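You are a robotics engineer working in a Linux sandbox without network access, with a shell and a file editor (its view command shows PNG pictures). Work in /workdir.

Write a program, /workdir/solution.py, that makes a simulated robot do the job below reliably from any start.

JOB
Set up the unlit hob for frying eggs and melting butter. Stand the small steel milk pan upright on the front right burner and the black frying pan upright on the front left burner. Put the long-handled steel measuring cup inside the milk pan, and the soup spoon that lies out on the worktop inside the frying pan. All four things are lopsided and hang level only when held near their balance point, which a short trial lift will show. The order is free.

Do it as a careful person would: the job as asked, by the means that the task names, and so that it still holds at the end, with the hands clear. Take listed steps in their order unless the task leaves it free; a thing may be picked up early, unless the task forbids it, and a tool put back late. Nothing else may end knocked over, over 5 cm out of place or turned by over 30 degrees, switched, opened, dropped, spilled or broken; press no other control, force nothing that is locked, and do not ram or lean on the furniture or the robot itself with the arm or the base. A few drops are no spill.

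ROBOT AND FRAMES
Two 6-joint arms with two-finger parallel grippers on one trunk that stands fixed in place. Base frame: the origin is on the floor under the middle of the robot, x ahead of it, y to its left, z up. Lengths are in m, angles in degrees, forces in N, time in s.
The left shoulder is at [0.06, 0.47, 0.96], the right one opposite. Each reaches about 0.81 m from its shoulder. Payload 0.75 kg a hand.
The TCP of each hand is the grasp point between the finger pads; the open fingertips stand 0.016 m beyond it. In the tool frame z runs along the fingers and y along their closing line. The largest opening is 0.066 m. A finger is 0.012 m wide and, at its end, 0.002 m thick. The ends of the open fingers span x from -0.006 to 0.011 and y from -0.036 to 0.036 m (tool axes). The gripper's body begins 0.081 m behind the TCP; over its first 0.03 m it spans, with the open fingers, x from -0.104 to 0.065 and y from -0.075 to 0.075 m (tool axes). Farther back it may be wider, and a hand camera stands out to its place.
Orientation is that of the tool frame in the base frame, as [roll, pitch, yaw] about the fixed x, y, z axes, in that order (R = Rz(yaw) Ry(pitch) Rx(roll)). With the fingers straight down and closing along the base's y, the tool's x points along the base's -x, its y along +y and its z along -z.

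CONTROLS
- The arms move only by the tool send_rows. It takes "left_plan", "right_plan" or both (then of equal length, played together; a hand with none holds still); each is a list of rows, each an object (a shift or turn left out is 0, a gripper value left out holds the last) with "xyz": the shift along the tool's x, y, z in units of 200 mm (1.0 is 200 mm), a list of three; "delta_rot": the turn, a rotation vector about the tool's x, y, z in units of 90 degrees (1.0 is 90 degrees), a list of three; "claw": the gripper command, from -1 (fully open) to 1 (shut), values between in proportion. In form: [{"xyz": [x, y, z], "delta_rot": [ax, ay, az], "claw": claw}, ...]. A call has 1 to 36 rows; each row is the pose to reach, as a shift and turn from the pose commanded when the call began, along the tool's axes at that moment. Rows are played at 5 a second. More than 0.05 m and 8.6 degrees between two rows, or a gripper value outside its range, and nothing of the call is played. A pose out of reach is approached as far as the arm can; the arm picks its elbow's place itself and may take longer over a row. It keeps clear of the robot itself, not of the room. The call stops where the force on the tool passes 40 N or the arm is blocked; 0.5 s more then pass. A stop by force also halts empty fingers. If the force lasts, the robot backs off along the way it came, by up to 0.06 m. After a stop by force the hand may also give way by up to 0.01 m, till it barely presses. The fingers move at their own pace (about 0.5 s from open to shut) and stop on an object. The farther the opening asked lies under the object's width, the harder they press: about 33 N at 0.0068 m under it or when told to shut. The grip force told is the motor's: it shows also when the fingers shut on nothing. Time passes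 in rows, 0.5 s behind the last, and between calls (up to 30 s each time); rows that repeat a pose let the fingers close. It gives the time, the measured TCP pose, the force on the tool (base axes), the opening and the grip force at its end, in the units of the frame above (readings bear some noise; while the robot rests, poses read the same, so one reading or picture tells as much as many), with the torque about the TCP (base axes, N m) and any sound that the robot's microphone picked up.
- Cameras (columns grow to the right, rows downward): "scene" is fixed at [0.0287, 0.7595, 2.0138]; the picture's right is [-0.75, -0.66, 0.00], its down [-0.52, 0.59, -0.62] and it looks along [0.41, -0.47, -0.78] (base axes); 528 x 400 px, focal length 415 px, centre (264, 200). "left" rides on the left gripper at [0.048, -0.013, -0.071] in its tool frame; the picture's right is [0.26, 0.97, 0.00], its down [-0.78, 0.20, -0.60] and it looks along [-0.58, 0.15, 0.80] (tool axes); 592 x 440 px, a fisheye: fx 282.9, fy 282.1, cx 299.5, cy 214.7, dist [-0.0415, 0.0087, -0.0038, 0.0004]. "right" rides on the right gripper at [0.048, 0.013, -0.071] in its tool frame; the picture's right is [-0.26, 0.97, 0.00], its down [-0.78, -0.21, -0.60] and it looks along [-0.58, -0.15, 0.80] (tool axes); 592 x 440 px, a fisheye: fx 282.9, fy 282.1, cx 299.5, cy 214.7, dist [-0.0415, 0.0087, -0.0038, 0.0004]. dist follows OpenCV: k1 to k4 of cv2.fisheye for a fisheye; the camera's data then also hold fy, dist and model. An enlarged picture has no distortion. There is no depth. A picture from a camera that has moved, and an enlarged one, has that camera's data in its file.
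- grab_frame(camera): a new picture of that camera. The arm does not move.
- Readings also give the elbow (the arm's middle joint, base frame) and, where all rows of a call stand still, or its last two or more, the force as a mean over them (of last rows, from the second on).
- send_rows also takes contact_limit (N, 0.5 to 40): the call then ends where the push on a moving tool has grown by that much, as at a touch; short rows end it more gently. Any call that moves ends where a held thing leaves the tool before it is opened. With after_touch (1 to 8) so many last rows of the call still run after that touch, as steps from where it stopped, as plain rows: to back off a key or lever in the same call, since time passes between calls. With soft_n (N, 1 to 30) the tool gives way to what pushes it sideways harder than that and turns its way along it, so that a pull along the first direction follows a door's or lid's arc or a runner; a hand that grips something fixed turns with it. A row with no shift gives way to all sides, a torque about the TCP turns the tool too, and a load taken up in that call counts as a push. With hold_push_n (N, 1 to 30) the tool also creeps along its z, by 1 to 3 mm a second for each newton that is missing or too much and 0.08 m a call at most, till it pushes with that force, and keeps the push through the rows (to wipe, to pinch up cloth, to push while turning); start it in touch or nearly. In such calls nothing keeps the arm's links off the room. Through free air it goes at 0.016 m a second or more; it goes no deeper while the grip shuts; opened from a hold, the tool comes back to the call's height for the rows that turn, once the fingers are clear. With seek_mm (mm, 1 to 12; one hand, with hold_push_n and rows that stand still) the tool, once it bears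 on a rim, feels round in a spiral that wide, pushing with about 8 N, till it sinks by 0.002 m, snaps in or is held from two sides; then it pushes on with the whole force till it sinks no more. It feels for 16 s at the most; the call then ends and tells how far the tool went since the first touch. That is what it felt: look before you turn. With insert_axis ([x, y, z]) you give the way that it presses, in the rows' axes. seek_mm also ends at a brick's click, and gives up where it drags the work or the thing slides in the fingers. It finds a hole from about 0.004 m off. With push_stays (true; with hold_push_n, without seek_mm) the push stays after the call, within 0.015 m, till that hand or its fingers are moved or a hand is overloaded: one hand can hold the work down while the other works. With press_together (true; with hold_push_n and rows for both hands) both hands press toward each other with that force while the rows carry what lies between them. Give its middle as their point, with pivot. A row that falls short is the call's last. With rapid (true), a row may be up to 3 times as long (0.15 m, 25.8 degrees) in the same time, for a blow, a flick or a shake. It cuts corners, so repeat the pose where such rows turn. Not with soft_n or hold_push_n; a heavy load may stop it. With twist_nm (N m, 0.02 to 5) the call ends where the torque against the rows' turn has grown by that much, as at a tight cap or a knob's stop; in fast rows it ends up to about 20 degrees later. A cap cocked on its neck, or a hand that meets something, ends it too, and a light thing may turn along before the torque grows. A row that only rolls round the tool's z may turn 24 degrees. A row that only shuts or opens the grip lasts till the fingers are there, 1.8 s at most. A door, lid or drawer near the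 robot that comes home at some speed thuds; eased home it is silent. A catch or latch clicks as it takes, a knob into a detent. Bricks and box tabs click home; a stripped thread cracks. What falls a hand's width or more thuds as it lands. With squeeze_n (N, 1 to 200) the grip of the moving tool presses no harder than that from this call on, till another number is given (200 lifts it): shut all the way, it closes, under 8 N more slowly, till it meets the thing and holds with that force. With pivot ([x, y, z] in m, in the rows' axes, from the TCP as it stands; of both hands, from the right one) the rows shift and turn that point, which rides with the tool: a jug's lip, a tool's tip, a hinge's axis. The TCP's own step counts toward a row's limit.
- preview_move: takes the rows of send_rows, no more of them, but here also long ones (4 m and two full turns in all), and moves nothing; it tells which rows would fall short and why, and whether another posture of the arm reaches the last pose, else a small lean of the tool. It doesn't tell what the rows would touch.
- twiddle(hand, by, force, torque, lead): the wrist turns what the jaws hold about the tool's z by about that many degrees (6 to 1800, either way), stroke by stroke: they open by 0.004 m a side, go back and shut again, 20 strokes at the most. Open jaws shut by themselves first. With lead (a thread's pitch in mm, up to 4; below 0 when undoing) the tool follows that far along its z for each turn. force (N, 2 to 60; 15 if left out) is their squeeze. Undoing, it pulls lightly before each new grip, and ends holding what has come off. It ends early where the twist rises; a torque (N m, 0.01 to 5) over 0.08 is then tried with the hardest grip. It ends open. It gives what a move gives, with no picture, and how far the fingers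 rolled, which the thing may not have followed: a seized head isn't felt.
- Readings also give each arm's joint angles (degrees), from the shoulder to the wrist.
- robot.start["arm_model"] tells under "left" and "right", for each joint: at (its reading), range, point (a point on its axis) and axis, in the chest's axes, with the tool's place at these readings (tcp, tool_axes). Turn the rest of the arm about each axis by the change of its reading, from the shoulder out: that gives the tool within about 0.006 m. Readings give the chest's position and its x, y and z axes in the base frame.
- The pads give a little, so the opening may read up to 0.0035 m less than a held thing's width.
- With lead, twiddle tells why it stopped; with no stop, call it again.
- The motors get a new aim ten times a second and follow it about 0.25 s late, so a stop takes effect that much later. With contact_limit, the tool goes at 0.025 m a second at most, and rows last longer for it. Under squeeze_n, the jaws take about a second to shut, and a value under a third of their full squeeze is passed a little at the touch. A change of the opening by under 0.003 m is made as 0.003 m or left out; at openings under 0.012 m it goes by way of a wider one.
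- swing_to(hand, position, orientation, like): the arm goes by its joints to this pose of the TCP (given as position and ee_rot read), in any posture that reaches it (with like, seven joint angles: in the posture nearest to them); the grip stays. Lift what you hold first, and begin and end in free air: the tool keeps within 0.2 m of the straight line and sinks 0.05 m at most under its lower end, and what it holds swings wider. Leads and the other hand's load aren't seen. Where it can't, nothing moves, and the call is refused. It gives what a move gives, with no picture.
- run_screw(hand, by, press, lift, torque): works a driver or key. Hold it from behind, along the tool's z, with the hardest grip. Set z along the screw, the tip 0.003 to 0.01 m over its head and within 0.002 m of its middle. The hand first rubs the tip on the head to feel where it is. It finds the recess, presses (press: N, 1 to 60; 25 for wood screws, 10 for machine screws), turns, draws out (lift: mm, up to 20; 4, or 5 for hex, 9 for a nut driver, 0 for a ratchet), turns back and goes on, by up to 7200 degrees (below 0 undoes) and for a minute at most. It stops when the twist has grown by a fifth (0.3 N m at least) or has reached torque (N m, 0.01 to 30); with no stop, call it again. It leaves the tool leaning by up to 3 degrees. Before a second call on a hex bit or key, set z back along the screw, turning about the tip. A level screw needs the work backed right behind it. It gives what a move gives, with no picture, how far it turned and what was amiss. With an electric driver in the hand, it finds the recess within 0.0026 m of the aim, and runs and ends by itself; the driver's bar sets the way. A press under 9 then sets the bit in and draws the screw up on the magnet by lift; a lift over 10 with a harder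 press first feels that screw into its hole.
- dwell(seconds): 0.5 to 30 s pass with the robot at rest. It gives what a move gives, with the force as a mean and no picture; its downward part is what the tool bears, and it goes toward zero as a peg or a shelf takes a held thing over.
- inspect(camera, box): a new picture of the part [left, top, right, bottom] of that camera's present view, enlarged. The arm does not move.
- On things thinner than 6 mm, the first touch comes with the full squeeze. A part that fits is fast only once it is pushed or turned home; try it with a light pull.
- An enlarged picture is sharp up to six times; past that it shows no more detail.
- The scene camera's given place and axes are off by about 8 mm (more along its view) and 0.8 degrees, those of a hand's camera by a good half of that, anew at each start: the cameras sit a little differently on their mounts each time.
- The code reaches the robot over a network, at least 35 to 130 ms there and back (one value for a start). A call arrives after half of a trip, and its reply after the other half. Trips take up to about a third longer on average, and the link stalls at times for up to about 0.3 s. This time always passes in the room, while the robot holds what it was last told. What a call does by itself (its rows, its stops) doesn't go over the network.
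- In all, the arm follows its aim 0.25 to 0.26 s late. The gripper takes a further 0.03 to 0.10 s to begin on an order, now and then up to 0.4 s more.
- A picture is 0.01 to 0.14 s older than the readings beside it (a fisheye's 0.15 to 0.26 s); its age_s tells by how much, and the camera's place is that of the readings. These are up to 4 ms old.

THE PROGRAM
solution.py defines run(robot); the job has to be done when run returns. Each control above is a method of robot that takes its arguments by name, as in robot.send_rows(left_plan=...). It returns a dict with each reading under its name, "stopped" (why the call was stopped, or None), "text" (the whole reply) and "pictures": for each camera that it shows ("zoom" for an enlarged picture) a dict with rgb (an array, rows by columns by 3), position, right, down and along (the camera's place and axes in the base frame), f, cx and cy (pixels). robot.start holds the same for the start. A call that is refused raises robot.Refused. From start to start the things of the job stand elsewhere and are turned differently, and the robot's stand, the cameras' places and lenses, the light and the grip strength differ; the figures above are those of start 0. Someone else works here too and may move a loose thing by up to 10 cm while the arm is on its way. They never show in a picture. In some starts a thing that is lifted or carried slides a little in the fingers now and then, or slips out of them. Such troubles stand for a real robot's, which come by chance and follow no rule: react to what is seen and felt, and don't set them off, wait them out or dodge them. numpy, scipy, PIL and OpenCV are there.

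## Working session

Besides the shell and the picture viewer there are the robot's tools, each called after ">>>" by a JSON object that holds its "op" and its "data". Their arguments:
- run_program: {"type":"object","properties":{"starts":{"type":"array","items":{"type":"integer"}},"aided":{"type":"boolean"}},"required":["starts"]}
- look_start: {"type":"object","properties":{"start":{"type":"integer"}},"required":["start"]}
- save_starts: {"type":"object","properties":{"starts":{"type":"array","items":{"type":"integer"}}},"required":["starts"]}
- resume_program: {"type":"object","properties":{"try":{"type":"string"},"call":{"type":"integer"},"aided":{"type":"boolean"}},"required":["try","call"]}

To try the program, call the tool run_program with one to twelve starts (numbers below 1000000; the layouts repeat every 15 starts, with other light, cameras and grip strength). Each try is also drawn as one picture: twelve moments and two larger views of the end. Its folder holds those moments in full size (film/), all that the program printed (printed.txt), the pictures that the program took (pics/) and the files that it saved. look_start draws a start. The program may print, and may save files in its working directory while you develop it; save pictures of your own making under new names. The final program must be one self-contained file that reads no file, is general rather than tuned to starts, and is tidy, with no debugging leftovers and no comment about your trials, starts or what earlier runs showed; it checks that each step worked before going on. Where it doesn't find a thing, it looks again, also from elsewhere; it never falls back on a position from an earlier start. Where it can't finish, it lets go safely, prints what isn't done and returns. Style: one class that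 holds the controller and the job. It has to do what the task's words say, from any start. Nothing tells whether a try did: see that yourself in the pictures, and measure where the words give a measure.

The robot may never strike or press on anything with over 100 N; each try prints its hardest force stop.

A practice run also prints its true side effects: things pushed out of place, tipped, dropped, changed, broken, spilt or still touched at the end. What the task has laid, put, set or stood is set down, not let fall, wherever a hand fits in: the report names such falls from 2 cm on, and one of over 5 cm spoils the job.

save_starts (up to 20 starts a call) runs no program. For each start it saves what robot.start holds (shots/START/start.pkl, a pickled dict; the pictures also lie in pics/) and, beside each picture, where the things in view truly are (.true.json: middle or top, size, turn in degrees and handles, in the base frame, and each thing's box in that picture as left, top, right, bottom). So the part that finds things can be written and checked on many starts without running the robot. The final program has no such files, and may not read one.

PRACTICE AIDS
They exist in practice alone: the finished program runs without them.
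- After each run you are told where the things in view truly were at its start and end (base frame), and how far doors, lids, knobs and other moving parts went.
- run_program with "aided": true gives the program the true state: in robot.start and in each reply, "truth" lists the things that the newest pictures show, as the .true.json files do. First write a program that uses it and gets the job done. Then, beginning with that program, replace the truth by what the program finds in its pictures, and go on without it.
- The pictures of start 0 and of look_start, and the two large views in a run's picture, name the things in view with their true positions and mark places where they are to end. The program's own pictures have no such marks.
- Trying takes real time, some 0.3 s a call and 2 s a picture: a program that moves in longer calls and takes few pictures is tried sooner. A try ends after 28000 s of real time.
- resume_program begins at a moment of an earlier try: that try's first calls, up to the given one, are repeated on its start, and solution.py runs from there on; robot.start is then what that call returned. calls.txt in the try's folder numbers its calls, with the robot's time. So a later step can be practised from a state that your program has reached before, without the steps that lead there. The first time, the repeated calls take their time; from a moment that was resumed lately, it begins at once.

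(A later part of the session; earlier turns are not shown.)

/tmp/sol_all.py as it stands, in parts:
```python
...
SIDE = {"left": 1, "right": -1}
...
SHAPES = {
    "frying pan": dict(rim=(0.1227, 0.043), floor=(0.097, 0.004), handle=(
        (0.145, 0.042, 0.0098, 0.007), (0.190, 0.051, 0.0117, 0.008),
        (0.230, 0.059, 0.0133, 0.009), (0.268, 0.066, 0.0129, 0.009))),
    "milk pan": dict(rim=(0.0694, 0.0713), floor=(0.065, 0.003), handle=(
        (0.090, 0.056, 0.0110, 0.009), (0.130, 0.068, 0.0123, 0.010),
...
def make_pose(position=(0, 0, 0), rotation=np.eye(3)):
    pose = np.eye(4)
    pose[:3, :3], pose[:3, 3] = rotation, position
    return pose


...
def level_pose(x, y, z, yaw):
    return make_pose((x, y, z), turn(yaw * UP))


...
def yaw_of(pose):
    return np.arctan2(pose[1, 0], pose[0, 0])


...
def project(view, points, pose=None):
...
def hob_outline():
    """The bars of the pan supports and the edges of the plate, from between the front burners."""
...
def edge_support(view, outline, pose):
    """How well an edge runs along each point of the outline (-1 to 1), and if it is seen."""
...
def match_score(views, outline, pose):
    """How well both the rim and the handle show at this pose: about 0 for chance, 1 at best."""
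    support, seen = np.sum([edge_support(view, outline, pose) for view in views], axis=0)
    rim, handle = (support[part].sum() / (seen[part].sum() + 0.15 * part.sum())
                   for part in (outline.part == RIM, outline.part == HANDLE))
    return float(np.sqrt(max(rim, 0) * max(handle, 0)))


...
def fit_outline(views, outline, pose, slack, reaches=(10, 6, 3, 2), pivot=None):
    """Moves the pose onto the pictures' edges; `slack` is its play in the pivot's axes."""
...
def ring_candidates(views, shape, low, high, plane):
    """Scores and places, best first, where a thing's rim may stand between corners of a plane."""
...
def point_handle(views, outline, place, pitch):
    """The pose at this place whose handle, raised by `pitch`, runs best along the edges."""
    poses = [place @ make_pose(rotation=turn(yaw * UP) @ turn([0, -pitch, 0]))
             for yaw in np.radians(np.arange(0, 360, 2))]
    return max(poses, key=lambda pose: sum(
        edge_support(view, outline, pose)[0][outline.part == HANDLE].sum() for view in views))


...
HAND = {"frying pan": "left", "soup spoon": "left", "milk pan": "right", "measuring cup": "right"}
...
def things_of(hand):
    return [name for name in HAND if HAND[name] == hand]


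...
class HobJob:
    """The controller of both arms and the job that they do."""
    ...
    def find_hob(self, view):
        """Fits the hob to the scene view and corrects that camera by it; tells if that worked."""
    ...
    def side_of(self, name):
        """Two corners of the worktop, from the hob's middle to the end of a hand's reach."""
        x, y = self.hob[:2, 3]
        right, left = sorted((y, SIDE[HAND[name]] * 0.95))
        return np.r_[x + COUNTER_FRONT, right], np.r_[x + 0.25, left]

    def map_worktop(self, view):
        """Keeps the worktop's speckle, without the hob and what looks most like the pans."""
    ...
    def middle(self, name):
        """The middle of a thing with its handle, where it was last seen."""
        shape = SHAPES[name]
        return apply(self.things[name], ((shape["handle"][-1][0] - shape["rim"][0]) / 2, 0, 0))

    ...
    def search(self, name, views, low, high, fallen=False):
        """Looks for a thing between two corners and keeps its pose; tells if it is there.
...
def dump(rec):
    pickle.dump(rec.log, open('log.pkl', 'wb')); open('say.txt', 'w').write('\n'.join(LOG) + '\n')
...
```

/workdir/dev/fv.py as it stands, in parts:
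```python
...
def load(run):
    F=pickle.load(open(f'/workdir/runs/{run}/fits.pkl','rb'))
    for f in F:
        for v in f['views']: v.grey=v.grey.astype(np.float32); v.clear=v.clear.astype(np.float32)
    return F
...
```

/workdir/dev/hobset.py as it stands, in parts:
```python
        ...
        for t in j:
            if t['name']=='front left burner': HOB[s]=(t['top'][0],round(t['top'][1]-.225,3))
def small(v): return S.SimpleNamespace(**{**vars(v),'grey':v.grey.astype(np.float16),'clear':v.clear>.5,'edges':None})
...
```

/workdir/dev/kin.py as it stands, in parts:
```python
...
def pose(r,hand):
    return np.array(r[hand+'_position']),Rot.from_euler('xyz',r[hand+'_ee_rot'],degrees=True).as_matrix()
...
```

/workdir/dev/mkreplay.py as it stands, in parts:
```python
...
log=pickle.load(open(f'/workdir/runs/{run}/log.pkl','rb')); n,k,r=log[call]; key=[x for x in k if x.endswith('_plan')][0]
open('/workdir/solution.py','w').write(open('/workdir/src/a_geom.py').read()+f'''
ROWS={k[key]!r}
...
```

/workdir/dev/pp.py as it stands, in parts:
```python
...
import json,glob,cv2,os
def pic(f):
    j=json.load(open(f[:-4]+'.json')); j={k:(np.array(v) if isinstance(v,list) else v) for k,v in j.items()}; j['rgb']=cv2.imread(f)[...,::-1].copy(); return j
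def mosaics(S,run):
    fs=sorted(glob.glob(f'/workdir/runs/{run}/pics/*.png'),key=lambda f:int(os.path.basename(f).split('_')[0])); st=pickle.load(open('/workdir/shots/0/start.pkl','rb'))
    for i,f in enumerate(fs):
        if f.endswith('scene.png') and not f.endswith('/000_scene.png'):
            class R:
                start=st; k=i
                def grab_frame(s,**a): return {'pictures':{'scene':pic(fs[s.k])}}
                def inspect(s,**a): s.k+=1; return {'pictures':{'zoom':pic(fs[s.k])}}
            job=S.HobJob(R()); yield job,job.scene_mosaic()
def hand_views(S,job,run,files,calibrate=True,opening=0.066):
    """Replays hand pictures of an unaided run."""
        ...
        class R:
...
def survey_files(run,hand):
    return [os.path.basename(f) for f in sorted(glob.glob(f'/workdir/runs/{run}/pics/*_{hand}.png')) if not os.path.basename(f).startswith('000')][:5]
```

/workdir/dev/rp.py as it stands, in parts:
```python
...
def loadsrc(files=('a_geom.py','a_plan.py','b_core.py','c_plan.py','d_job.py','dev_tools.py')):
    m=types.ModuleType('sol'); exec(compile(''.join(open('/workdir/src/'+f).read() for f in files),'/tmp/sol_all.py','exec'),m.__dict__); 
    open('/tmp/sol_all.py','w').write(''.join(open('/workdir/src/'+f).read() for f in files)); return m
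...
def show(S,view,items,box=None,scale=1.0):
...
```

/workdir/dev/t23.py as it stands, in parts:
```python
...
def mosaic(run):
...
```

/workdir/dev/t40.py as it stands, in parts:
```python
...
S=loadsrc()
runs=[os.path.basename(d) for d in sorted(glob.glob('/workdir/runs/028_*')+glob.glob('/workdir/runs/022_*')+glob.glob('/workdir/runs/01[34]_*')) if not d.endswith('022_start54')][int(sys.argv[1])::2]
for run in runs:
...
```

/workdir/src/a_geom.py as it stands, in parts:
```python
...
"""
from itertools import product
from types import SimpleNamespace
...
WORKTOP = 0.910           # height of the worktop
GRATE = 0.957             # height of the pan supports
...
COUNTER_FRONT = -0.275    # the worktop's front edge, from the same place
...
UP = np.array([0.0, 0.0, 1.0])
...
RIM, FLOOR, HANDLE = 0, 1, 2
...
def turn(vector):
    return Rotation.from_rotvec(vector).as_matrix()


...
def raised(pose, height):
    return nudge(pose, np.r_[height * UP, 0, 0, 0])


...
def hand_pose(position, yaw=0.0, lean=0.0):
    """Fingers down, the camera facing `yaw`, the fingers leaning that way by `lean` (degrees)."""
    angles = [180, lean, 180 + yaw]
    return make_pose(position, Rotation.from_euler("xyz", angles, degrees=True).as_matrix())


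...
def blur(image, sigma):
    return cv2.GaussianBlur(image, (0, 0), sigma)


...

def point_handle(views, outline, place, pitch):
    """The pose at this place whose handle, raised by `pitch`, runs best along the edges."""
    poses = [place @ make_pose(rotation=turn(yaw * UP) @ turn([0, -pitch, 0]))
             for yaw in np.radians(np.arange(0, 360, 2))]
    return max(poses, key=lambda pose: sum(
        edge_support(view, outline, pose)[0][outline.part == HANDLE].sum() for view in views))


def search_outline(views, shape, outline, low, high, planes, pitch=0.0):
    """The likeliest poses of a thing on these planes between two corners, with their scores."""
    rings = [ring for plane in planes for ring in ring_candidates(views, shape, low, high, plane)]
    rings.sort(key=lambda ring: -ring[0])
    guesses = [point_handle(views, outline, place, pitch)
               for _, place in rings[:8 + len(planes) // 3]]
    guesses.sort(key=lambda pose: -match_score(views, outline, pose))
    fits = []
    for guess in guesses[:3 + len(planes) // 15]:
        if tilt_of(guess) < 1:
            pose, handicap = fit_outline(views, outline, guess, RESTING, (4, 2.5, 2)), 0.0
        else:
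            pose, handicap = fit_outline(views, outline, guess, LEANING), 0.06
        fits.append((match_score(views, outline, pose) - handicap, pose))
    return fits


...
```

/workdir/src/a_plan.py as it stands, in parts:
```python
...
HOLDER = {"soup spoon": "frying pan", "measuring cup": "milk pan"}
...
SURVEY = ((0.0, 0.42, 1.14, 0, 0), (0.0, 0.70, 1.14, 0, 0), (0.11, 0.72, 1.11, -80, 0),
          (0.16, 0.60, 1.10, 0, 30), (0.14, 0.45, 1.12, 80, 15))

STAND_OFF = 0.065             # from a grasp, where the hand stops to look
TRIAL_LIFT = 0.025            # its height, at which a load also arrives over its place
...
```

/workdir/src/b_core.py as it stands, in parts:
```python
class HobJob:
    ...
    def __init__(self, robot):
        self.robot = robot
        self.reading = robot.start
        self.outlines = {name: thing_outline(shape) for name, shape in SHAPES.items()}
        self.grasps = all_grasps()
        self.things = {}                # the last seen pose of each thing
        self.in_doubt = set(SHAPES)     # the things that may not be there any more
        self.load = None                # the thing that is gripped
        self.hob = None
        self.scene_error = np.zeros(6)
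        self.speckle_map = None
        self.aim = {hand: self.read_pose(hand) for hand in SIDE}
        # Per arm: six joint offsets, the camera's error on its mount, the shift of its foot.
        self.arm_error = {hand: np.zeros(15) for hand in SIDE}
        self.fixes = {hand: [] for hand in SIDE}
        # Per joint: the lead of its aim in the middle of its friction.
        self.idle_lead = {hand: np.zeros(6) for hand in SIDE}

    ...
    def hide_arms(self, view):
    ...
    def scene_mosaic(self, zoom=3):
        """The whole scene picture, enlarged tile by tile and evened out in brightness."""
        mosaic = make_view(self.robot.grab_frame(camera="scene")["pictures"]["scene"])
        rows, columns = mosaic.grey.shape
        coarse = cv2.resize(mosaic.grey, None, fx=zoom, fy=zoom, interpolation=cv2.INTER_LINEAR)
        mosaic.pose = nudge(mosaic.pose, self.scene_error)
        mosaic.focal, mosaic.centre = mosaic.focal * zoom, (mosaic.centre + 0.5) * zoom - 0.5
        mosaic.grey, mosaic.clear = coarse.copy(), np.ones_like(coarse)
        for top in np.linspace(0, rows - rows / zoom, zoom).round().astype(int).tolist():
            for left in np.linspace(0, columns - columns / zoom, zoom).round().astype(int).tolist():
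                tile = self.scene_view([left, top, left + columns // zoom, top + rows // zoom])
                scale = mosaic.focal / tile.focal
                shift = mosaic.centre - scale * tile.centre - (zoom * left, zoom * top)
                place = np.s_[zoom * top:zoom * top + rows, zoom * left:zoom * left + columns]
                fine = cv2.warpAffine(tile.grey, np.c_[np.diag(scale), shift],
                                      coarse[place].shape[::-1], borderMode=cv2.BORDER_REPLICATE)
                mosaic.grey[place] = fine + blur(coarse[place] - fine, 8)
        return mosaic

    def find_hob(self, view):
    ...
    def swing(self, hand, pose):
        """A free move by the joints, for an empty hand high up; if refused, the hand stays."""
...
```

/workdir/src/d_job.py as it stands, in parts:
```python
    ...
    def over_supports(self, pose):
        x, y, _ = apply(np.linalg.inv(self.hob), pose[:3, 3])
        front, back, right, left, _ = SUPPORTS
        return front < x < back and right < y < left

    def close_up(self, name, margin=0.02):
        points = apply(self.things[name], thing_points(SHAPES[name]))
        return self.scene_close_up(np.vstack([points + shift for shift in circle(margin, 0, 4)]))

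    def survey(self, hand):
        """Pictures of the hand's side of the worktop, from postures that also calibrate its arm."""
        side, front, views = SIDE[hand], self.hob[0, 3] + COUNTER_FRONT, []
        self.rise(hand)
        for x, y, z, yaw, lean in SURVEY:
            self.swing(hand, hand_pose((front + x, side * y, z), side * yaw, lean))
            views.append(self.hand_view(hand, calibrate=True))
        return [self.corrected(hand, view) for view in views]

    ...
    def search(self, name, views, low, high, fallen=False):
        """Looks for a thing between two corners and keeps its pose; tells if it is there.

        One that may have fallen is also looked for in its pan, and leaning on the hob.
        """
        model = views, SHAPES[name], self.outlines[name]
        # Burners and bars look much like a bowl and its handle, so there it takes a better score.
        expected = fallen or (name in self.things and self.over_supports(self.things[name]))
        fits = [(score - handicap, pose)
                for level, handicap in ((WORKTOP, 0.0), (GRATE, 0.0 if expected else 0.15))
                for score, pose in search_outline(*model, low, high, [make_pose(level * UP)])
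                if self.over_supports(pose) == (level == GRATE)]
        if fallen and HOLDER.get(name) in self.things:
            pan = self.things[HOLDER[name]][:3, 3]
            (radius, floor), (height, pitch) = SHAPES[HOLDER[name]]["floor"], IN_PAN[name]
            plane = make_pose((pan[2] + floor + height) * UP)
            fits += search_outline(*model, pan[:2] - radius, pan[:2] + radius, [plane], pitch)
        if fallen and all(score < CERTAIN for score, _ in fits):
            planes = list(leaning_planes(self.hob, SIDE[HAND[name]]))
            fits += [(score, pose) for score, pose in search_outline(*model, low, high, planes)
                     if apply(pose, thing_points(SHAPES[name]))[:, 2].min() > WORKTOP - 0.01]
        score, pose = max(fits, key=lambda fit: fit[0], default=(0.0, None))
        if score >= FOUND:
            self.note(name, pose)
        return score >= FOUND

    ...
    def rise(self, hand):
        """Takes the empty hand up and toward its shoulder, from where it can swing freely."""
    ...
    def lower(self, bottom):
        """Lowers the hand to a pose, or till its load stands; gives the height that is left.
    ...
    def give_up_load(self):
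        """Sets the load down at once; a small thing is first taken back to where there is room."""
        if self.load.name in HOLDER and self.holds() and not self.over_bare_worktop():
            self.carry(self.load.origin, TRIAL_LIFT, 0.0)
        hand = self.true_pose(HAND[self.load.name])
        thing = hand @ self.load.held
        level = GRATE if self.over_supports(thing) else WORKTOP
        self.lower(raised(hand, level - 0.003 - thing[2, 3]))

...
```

View /tmp/v.png

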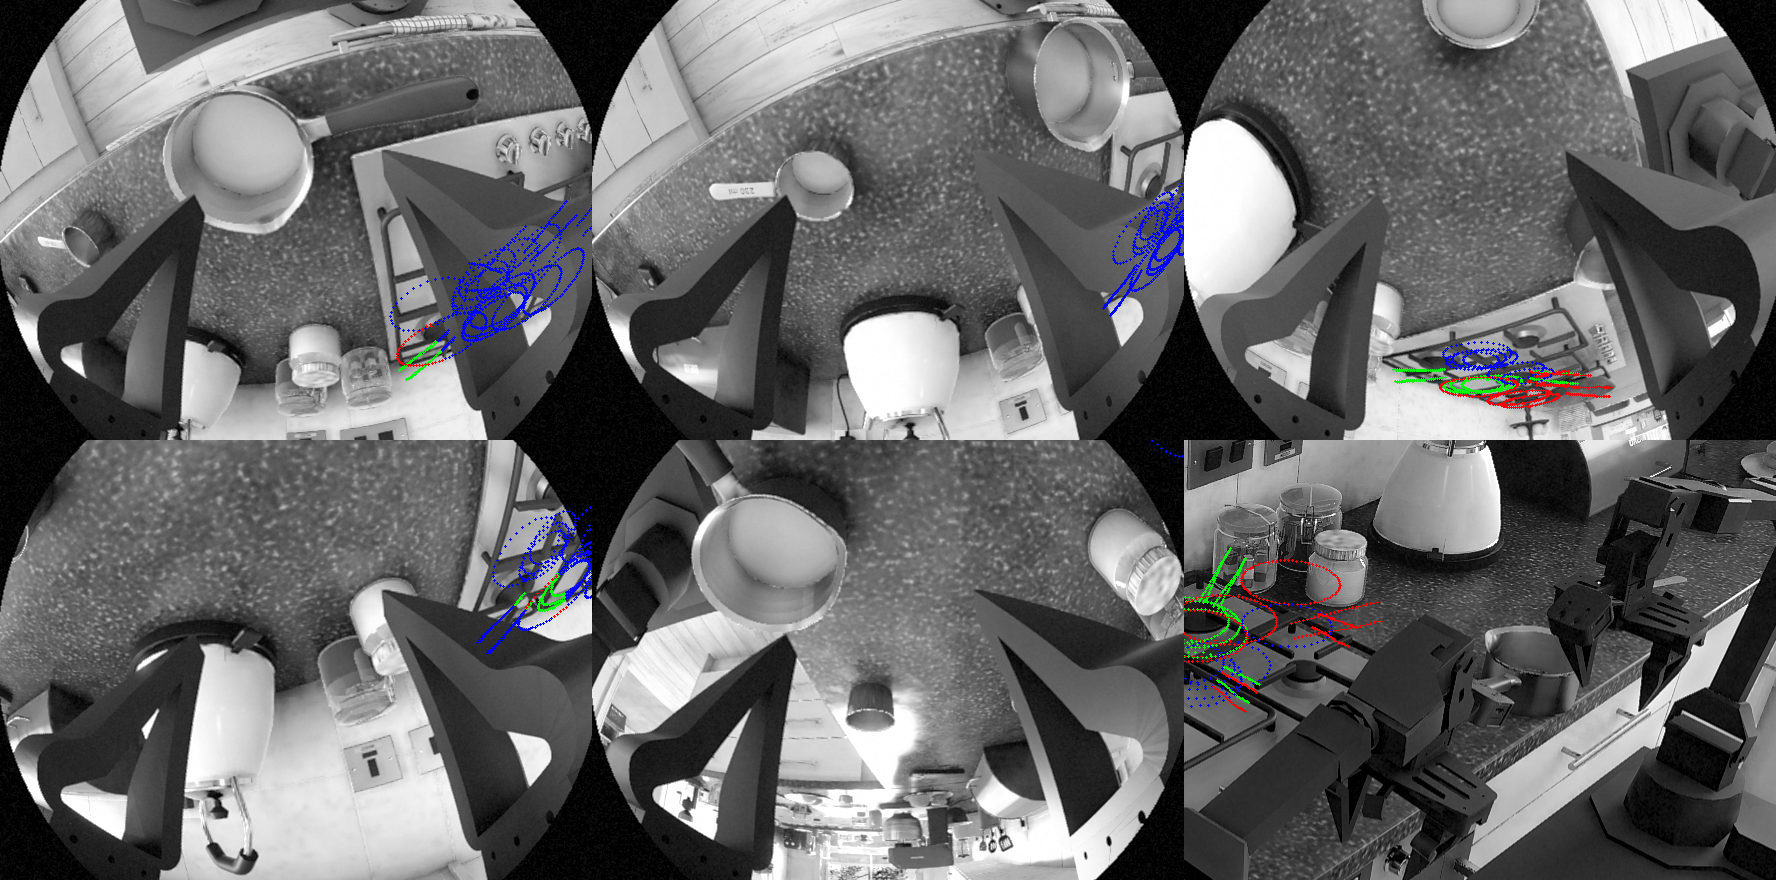

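```bash
cd /workdir/dev && cat > t42.py <<'EOF'
from pp import *
S=loadsrc(); run=sys.argv[1]; name=sys.argv[2]; hand=S.HAND[name]
job,sc=next(mosaics(S,run)); print(job.find_hob(sc),job.hob[:3,3],sc.pose[:3,3]); job.map_worktop(sc)
vs=hand_views(S,job,run,survey_files(run,hand)); o=job.outlines[name]
for views in (vs+[sc],vs):
    low,high=job.side_of(name)
    s,pl=S.ring_candidates(views,S.SHAPES[name],low,high,S.make_pose(S.WORKTOP*S.UP))[0]
    g=S.point_handle(views,o,pl,0); p=S.fit_outline(views,o,g,S.RESTING,(4,2.5,2))
    for q in (g,p):
        print('%.2f'%S.match_score(views,o,q),q[:3,3].round(3),round(np.degrees(S.yaw_of(q))),[[(round(float(S.edge_support(v,o,q)[0][o.part==k].sum())),int(S.edge_support(v,o,q)[1][o.part==k].sum())) for k in (0,2)] for v in views])
items=[(o,p,(0,255,0))]
ims=[show(S,v,items) for v in vs]
px=S.project(sc,np.array([.42,S.SIDE[hand]*.5,.92])).astype(int); a=show(S,sc,items)[max(px[1]-220,0):max(px[1]-220,0)+440,max(px[0]-296,0):px[0]+296]
cv2.imwrite('/tmp/v.png',np.hstack([ims[0],ims[4],cv2.resize(a,(592,440))]))
EOF
python3 t42.py 029_start69 "milk pan"
```

```text
True [ 0.55500936 -0.03871578  0.91      ] [-0.33331757  0.84939288  1.75640783]
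0.28 [ 0.334 -0.484  0.91 ] 2 [[(32, 60), (0, 48)], [(22, 39), (0, 0)], [(8, 26), (24, 48)], [(0, 0), (6, 31)], [(39, 66), (4, 48)], [(23, 72), (7, 48)]]
0.30 [ 0.333 -0.485  0.91 ] 3 [[(39, 60), (1, 48)], [(23, 40), (0, 0)], [(9, 25), (23, 48)], [(0, 0), (7, 30)], [(40, 66), (5, 48)], [(24, 72), (6, 48)]]
0.30 [ 0.334 -0.486  0.91 ] 4 [[(39, 60), (-1, 48)], [(20, 39), (0, 0)], [(10, 26), (21, 48)], [(0, 0), (6, 30)], [(38, 66), (4, 48)]]
0.30 [ 0.333 -0.485  0.91 ] 4 [[(39, 60), (-1, 48)], [(22, 40), (0, 0)], [(9, 26), (21, 48)], [(0, 0), (7, 30)], [(41, 65), (2, 48)]]
```

View /tmp/v.png

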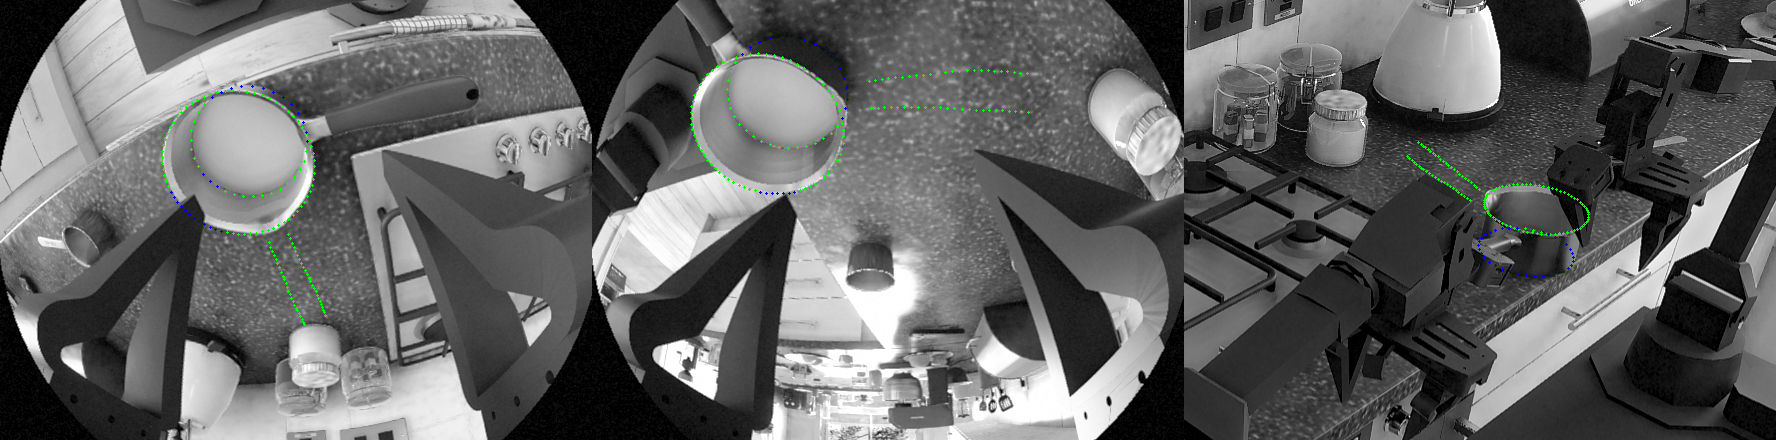

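```bash
cd /workdir/dev && cat >> t42.py <<'EOF'
views=vs+[sc]
for base in (pl,S.make_pose(p[:3,3])):
    for yaw in range(84,106,2):
        q=base@S.level_pose(0,0,0,np.radians(yaw)); print(yaw,'%.2f'%S.match_score(views,o,q),[(round(float(S.edge_support(v,o,q)[0][o.part==2].sum())),int(S.edge_support(v,o,q)[1][o.part==2].sum())) for v in views])
q=S.fit_outline(views,o,base@S.level_pose(0,0,0,np.radians(95)),S.RESTING,(4,2.5,2)); print(S.match_score(views,o,q),S.match_score(vs,o,q))
items=[(o,q,(0,255,0))]
ims=[show(S,v,items) for v in vs]; a=show(S,sc,items)[max(px[1]-220,0):max(px[1]-220,0)+440,max(px[0]-296,0):px[0]+296]
ims.append(cv2.resize(a,(592,440))); cv2.imwrite('/tmp/v.png',np.vstack([np.hstack(ims[:3]),np.hstack(ims[3:])]))
EOF
python3 t42.py 029_start69 "milk pan" | tail -24
```

```text
0.30 [ 0.333 -0.485  0.91 ] 4 [[(39, 60), (-1, 48)], [(22, 40), (0, 0)], [(9, 26), (21, 48)], [(0, 0), (7, 30)], [(41, 65), (2, 48)]]
84 0.22 [(13, 30), (0, 1), (5, 18), (0, 0), (2, 8), (-8, 48)]
86 0.28 [(21, 31), (0, 1), (4, 14), (0, 0), (2, 8), (-9, 48)]
88 0.24 [(16, 32), (0, 0), (1, 1), (0, 0), (3, 8), (-9, 48)]
90 0.07 [(10, 36), (0, 0), (0, 0), (0, 0), (1, 7), (-10, 48)]
92 0.19 [(12, 40), (0, 0), (0, 0), (0, 0), (3, 8), (-8, 48)]
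94 0.35 [(24, 43), (0, 0), (0, 0), (0, 0), (6, 8), (-2, 48)]
96 0.37 [(23, 48), (0, 0), (0, 0), (0, 0), (5, 9), (4, 48)]
98 0.34 [(17, 48), (0, 0), (0, 0), (0, 0), (4, 9), (6, 48)]
100 0.31 [(13, 48), (0, 0), (0, 0), (0, 0), (4, 8), (5, 48)]
102 0.27 [(4, 48), (0, 0), (0, 0), (0, 0), (4, 8), (9, 48)]
104 0.35 [(19, 48), (0, 0), (0, 0), (0, 0), (2, 8), (8, 48)]
84 0.26 [(15, 31), (0, 1), (6, 18), (0, 0), (3, 8), (-8, 48)]
86 0.29 [(21, 31), (0, 0), (3, 12), (0, 0), (3, 8), (-9, 48)]
88 0.20 [(14, 33), (0, 0), (0, 0), (0, 0), (3, 7), (-9, 48)]
90 0.05 [(10, 37), (0, 0), (0, 0), (0, 0), (1, 7), (-10, 48)]
92 0.23 [(15, 41), (0, 0), (0, 0), (0, 0), (4, 8), (-7, 48)]
94 0.37 [(25, 44), (0, 0), (0, 0), (0, 0), (6, 8), (-1, 48)]
96 0.37 [(21, 48), (0, 0), (0, 0), (0, 0), (5, 8), (5, 48)]
98 0.33 [(16, 48), (0, 0), (0, 0), (0, 0), (4, 8), (6, 48)]
100 0.32 [(13, 48), (0, 0), (0, 0), (0, 0), (4, 8), (6, 48)]
102 0.30 [(7, 48), (0, 0), (0, 0), (0, 0), (4, 8), (10, 48)]
104 0.33 [(17, 48), (0, 0), (0, 0), (0, 0), (2, 8), (7, 48)]
0.41574269800806973 0.5828752152288954
```

View /tmp/v.png

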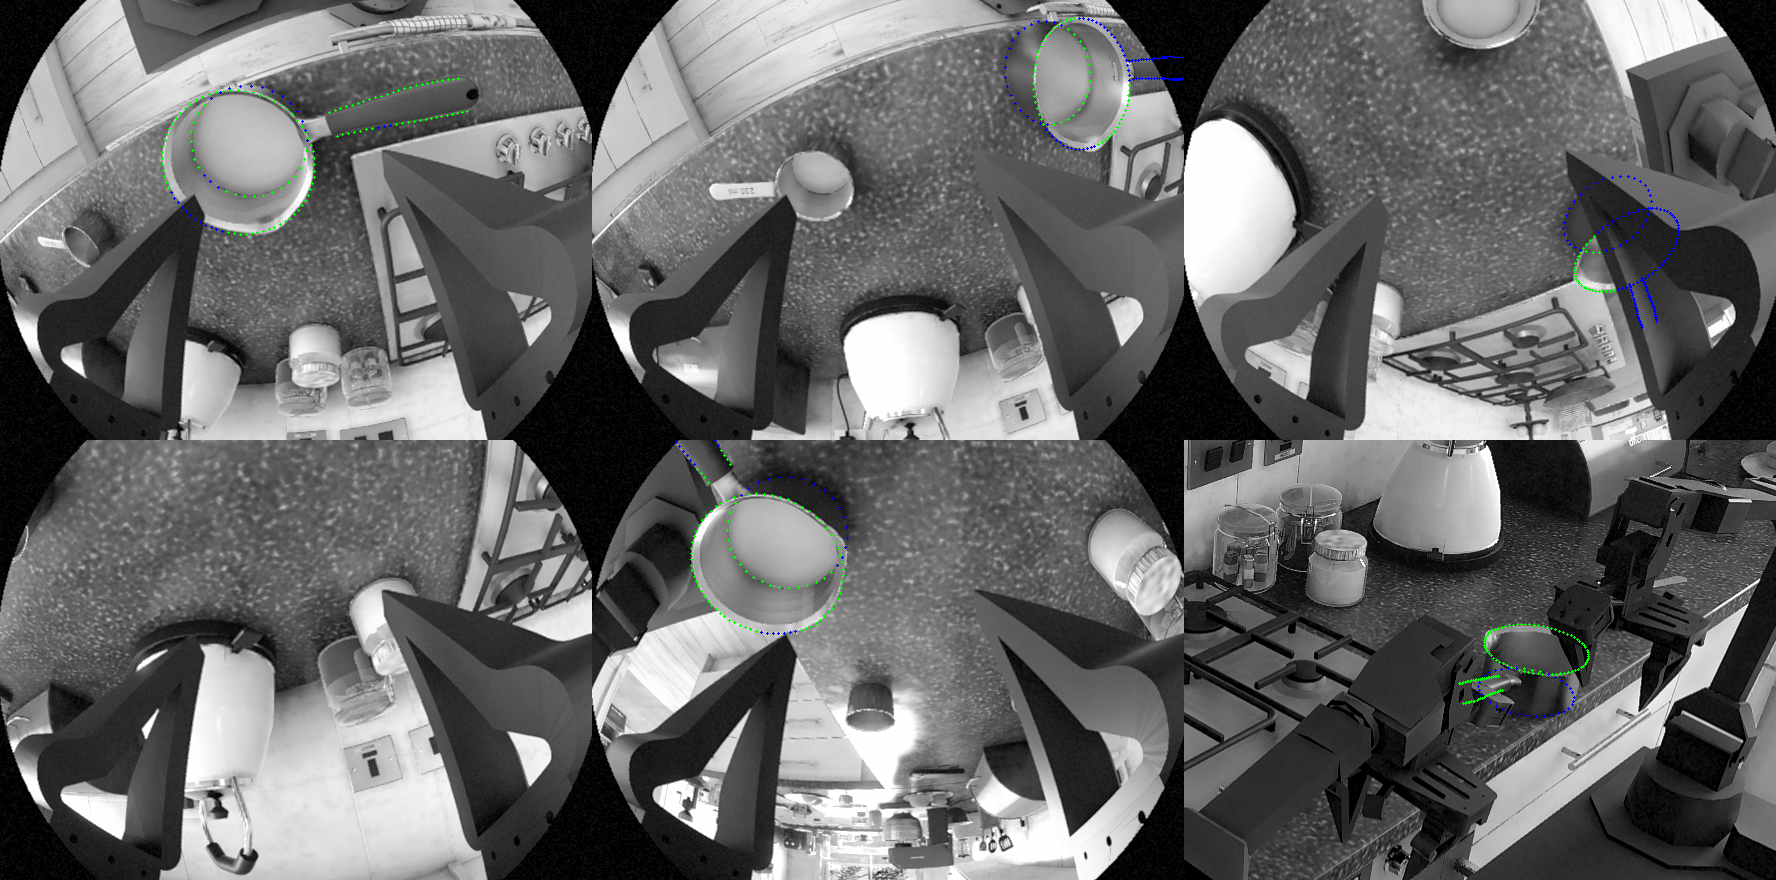

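```bash
cd /workdir && python3 - <<'EOF'
p='src/a_geom.py'; s=open(p).read()
old=s[s.index("def point_handle"):s.index("    guesses = [point_handle")]
new='''def point_handle(views, outline, place, pitch):
    """The pose at this place whose handle, raised by `pitch`, runs best along the edges."""
    def above_chance(pose):
        support, seen = np.sum([edge_support(view, outline, pose) for view in views], axis=0)
        handle = outline.part == HANDLE
        return support[handle].sum() / np.sqrt(seen[handle].sum() + 10)

    return max((place @ make_pose(rotation=turn(yaw * UP) @ turn([0, -pitch, 0]))
                for yaw in np.radians(np.arange(0, 360, 2))), key=above_chance)


def search_outline(views, shape, outline, low, high, planes, pitch=0.0, possible=lambda _: True):
    """The likeliest poses of a thing on these planes between two corners, with their scores."""
    rings = [ring for plane in planes for ring in ring_candidates(views, shape, low, high, plane)
             if possible(ring[1])]
    rings.sort(key=lambda ring: -ring[0])
'''
s=s.replace(old,new).replace("from itertools import product","from itertools import cycle, product"); open(p,'w').write(s)

p='src/d_job.py'; s=open(p).read()
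old=s[s.index("        fits = [(score - handicap, pose)"):s.index("        if fallen and HOLDER.get(name) in self.things:")]
new='''        planes = [make_pose(WORKTOP * UP)], [make_pose(GRATE * UP)]
        fits = search_outline(*model, low, high, planes[0], possible=self.has_footing)
        fits += [(score - (0.0 if expected else 0.15), pose) for score, pose
                 in search_outline(*model, low, high, planes[1], possible=self.has_footing)]
'''
new='''        fits = [(score - handicap, pose)
                for level, handicap in ((WORKTOP, 0.0), (GRATE, 0.0 if expected else 0.15))
                for score, pose in search_outline(*model, low, high, [make_pose(level * UP)],
                                                  possible=self.has_footing)]
'''
s=s.replace(old,new)
s=s.replace('''    def close_up(self''','''    def level_under(self, pose):
        return GRATE if self.over_supports(pose) else WORKTOP

    def has_footing(self, pose):
        return abs(pose[2, 3] - self.level_under(pose)) < 0.01

    def close_up(self''')
s=s.replace('''        level = GRATE if self.over_supports(thing) else WORKTOP
        self.lower(raised(hand, level - 0.003 - thing[2, 3]))''','''        self.lower(raised(hand, self.level_under(thing) - 0.003 - thing[2, 3]))''')
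s=s.replace('''        side, front, views = SIDE[hand], self.hob[0, 3] + COUNTER_FRONT, []
        self.rise(hand)
        for x, y, z, yaw, lean in SURVEY:
            self.swing(hand, hand_pose((front + x, side * y, z), side * yaw, lean))
''','''        side, front, views = SIDE[hand], self.hob[0, 3] + COUNTER_FRONT, []
        aside = next(self.sidesteps[hand])
        self.rise(hand)
        for x, y, z, yaw, lean in SURVEY:
            self.swing(hand, hand_pose((front + x, side * (y + aside), z), side * yaw, lean))
''')
open(p,'w').write(s)

p='src/b_core.py'; s=open(p).read()
s=s.replace('''                mosaic.grey[place] = fine + blur(coarse[place] - fine, 8)
''','''                mosaic.grey[place] = fine + blur(coarse[place] - fine, 8)
        self.hide_arms(mosaic)
''')
s=s.replace('''        self.speckle_map = None
''','''        self.speckle_map = None
        self.sidesteps = {hand: cycle(SIDESTEPS) for hand in SIDE}
''')
open(p,'w').write(s)
p='src/a_plan.py'; s=open(p).read()
s=s.replace('''          (0.16, 0.60, 1.10, 0, 30), (0.14, 0.45, 1.12, 80, 15))
''','''          (0.16, 0.60, 1.10, 0, 30), (0.14, 0.45, 1.12, 80, 15))
SIDESTEPS = (0.0, -0.05, 0.06)    # outward, so that each survey looks from other places
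''')
open(p,'w').write(s)
EOF
cd dev; python3 - <<'EOF'
import pickle,glob,numpy as np
np.set_printoptions(precision=3,suppress=True)
for r in ('014_start45','013_start43'):
    L=pickle.load(open(f'/workdir/runs/{r}/log.pkl','rb'))
    for i in (2,): print({k:v for k,v in L[i][2].items() if k.endswith(('position','ee_rot','elbow','width'))})
EOF
```

```text
{'left_position': [0.0814, 0.1957, 1.1332], 'left_ee_rot': [-179.9, -1.5, 90.3], 'left_grip_width': 0.0659, 'left_elbow': [0.059, 0.4821, 1.2662], 'right_position': [0.0816, -0.1957, 1.1341], 'right_ee_rot': [179.8, -1.7, -90.5], 'right_grip_width': 0.0659, 'right_elbow': [0.0592, -0.481, 1.2659], 'chest position': [-0.0, 0.0001, 0.9601]}
{'left_position': [0.0806, 0.196, 1.1331], 'left_ee_rot': [-179.9, -1.6, 90.3], 'left_grip_width': 0.066, 'left_elbow': [0.0592, 0.4818, 1.266], 'right_position': [0.0812, -0.1959, 1.1332], 'right_ee_rot': [179.9, -1.7, -90.7], 'right_grip_width': 0.066, 'right_elbow': [0.0591, -0.4808, 1.2661], 'chest position': [0.0001, -0.0, 0.96]}
```

```bash
cd /workdir/dev && python3 - <<'EOF'
s=open('pp.py').read()
s=s.replace("job=S.HobJob(R()); yield","job=S.HobJob(R()); job.reading={**job.reading,**PARKED}; yield")
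s=s.replace("def pic(f):","PARKED={'left_position':[0.0814,0.1957,1.1332],'left_ee_rot':[-179.9,-1.5,90.3],'left_elbow':[0.059,0.4821,1.2662],'right_position':[0.0816,-0.1957,1.1341],'right_ee_rot':[179.8,-1.7,-90.5],'right_elbow':[0.0592,-0.481,1.2659]}\ndef pic(f):")
s+='''
def layout(s):
    T={}
    for f in [f for k in [s%15]+[k for k in range(1000,1100) if k%15==s%15] for f in glob.glob(f'/workdir/shots/{k}/pics/*.true.json')]:
        j=json.load(open(f)); j=j if isinstance(j,list) else j.get('things',j)
        for t in j: T[t['name']]=t
    return T
'''
open('pp.py','w').write(s)
EOF
cat > t43.py <<'EOF'
from pp import *
cv2.setNumThreads(1)
S=loadsrc()
runs=[os.path.basename(d) for d in sorted(f for p in sys.argv[2:] for f in glob.glob(f'/workdir/runs/{p}*')) if not d.endswith('022_start54')][int(sys.argv[1])::2]
for run in runs:
    job,sc=next(mosaics(S,run)); ok=job.find_hob(sc); job.map_worktop(sc); line=run+' %.2f'%S.edge_support(sc,S.hob_outline(),job.hob)[0].mean(); T=layout(int(run.split('start')[1]))
    shift=job.hob[:2,3]-(np.array(T['front left burner']['top'][:2])-(0,.225))
    for hand in S.SIDE:
        fs=survey_files(run,hand); vs=hand_views(S,job,run,fs); line+=' |%d'%len(job.fixes[hand])
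        for name in S.things_of(hand):
            views=vs+[sc]; t0=time.time()
            if job.search(name,views,*job.side_of(name)):
                err=np.linalg.norm(job.middle(name)[:2]-shift-T[name]['centre'][:2])
                line+=' %s %.2f%s'%(name[:2],S.match_score(views,job.outlines[name],job.things[name]),'' if err<.025 else ' WRONG %.3f'%err)
            else: line+=' %s MISSED'%name[:2]
    print(line,flush=True)
EOF
(OMP_NUM_THREADS=1 python3 t43.py 0 029 028 022 014 > /tmp/a0 & OMP_NUM_THREADS=1 python3 t43.py 1 029 028 022 014 >/tmp/a1; wait); sort /tmp/a0 /tmp/a1
```

```text
014_start45 0.77 |5 fr 0.68 so 0.68 |5 mi 0.70 me 0.70
014_start46 0.84 |5 fr 0.58 so 0.69 |5 mi 0.61 me 0.66
014_start47 0.84 |5 fr 0.66 so 0.79 |5 mi 0.70 me 0.69
014_start48 0.74 |5 fr 0.64 so 0.69 |5 mi 0.71 me 0.75
014_start49 0.84 |5 fr 0.61 so 0.62 |5 mi 0.55 me 0.63
014_start50 0.68 |5 fr 0.64 so 0.71 |5 mi 0.64 me 0.68
014_start51 0.71 |5 fr 0.62 so 0.53 |5 mi 0.68 me 0.72
014_start52 0.74 |5 fr 0.54 so 0.58 |5 mi 0.61 me 0.58
022_start53 0.81 |5 fr 0.63 so 0.69 |5 mi 0.70 me 0.70
022_start55 0.71 |5 fr 0.57 so 0.51 |5 mi 0.65 me 0.73
022_start56 0.73 |5 fr 0.65 so 0.72 |5 mi 0.65 me 0.71
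022_start57 0.80 |5 fr 0.61 so 0.62 |5 mi 0.71 me 0.75
022_start58 0.84 |5 fr 0.58 so 0.67 |5 mi 0.51 me 0.65
022_start59 0.83 |5 fr 0.57 so 0.62 |5 mi 0.50 me 0.62
022_start60 0.76 |5 fr 0.68 so 0.64 |5 mi 0.67 me 0.65
028_start1014 0.56 |5 fr 0.64 so 0.68 |5 mi 0.65 me 0.60
028_start1019 0.78 |5 fr 0.63 so 0.70 |5 mi 0.52 me 0.68
028_start1029 0.48 |5 fr 0.63 so 0.60 |5 mi 0.57 me 0.42
028_start1048 0.50 |5 fr 0.64 so 0.73 |5 mi 0.61 me 0.71
028_start1081 0.46 |4 fr 0.51 so 0.51 |5 mi 0.61 me 0.71
028_start54 0.78 |5 fr 0.55 so 0.54 |5 mi 0.52 me 0.53
029_start61 0.71 |5 fr 0.65 so 0.68 |5 mi 0.67 me 0.66
029_start62 0.67 |5 fr 0.65 so 0.73 |5 mi 0.57 me 0.59
029_start63 0.70 |5 fr 0.62 so 0.58 |5 mi 0.66 me 0.70
029_start64 0.62 |5 fr 0.63 so 0.57 |5 mi 0.54 me 0.63
029_start65 0.80 |5 fr 0.59 so 0.68 |5 mi 0.66 me 0.74
029_start66 0.86 |5 fr 0.62 so 0.64 |5 mi 0.70 me 0.68
029_start67 0.80 |5 fr 0.62 so 0.73 |5 mi 0.69 me 0.72
029_start68 0.60 |5 fr 0.64 so 0.68 |5 mi 0.64 me 0.71
029_start69 0.52 |5 fr 0.68 so 0.74 |3 mi 0.44 me MISSED
029_start70 0.83 |5 fr 0.62 so 0.69 |5 mi 0.54 me 0.67
029_start71 0.70 |5 fr 0.62 so 0.66 |5 mi 0.64 me 0.63
029_start72 0.69 |5 fr 0.57 so 0.60 |5 mi 0.70 me 0.76
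```

```bash
cd /workdir/dev && cat > t44.py <<'EOF'
from pp import *
S=loadsrc()
st=pickle.load(open('/workdir/shots/0/start.pkl','rb'))
for h in ('left',): print([(j.get('name'),j['range']) for j in (st['arm_model'][h]['joints'] if isinstance(st['arm_model'][h],dict) and 'joints' in st['arm_model'][h] else st['arm_model'][h])])
C={}
for f in glob.glob('/workdir/shots/*/pics/000_scene.json')+glob.glob('/workdir/runs/*/pics/000_scene.json'):
    k=f.split('/')[3].split('start')[-1]; C[int(k)]=json.load(open(f))
pickle.dump(C,open('cams.pkl','wb'))
P=np.array([c['position'] for c in C.values()]); print(len(P)); print(np.percentile(P,[0,2,10,50,90,98,100],axis=0).round(2))
print(sorted((round(c['position'][0]/(c['position'][2]-.91),2),k) for k,c in C.items())[:20])
EOF
python3 t44.py
```

```text
Traceback (most recent call last):
  File "/workdir/dev/t44.py", line 4, in <module>
    for h in ('left',): print([(j.get('name'),j['range']) for j in (st['arm_model'][h]['joints'] if isinstance(st['arm_model'][h],dict) and 'joints' in st['arm_model'][h] else st['arm_model'][h])])
                                ^^^^^
AttributeError: 'str' object has no attribute 'get'
```

View /workdir/runs/029_start69/film.png

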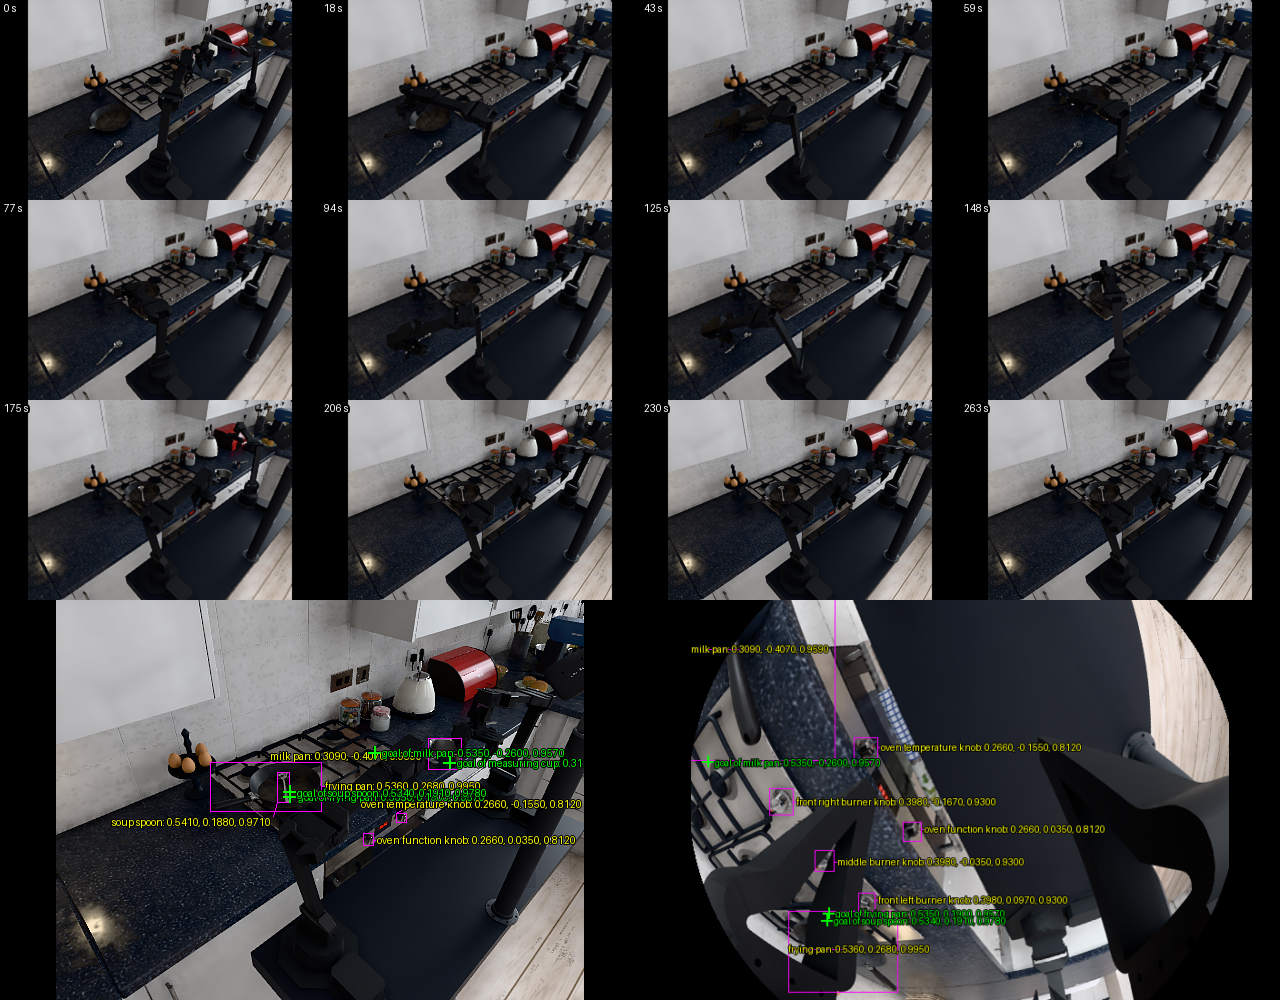

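```bash
cd /workdir/dev && python3 - <<'EOF'
import pickle
st=pickle.load(open('/workdir/shots/0/start.pkl','rb')); print(st['arm_model']['left']); print([k for k in st['arm_model']])
EOF
sed -i '/^for h in/d' t44.py; python3 t44.py
```

```text
{'at': [59.81, 14.53, 0.0, 54.82, 0.02, 111.37, 59.73], 'range': [[-175.0, 175.0], [-104.0, 70.0], [0.0, 0.0], [2.0, 178.0], [-175.0, 175.0], [-105.0, 126.0], [-175.0, 175.0]], 'point': [[0.06, 0.47, -0.048], [0.06, 0.47, 0.0], [0.06, 0.47, 0.0], [0.1268, 0.3551, 0.2755], [0.221, 0.1933, 0.346], [0.268, 0.1125, 0.3813], [0.2673, 0.1136, 0.2765]], 'axis': [[0.0, 0.0, -1.0], [0.8643, 0.5029, 0.0], [0.0, 0.0, 0.0], [0.8643, 0.5029, 0.0], [-0.4706, 0.8088, -0.3527], [0.8644, 0.5028, -0.0004], [0.0067, -0.0107, 0.9999]], 'slides': [False, False, False, False, False, False, False], 'tcp': [0.2668, 0.1146, 0.1815], 'tool_axes': [[-1.0, 0.0007, 0.0059], [0.0008, 0.9999, 0.0107], [-0.0059, 0.0107, -0.9999]]}
['left', 'right']
172
[[-0.4  -1.81  1.69]
 [-0.35 -1.47  1.72]
 [-0.1  -1.17  1.8 ]
 [ 0.31 -0.51  2.02]
 [ 0.46  1.08  2.22]
 [ 0.54  1.32  2.31]
 [ 0.58  1.37  2.33]]
[(-0.45, 1089), (-0.39, 69), (-0.38, 33), (-0.38, 61), (-0.38, 1085), (-0.3, 1057), (-0.29, 1052), (-0.25, 1093), (-0.25, 1094), (-0.18, 19), (-0.17, 58), (-0.17, 1050), (-0.15, 31), (-0.13, 1074), (-0.09, 66), (-0.09, 1036), (-0.09, 1054), (-0.08, 2), (-0.08, 35), (-0.08, 41)]
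```

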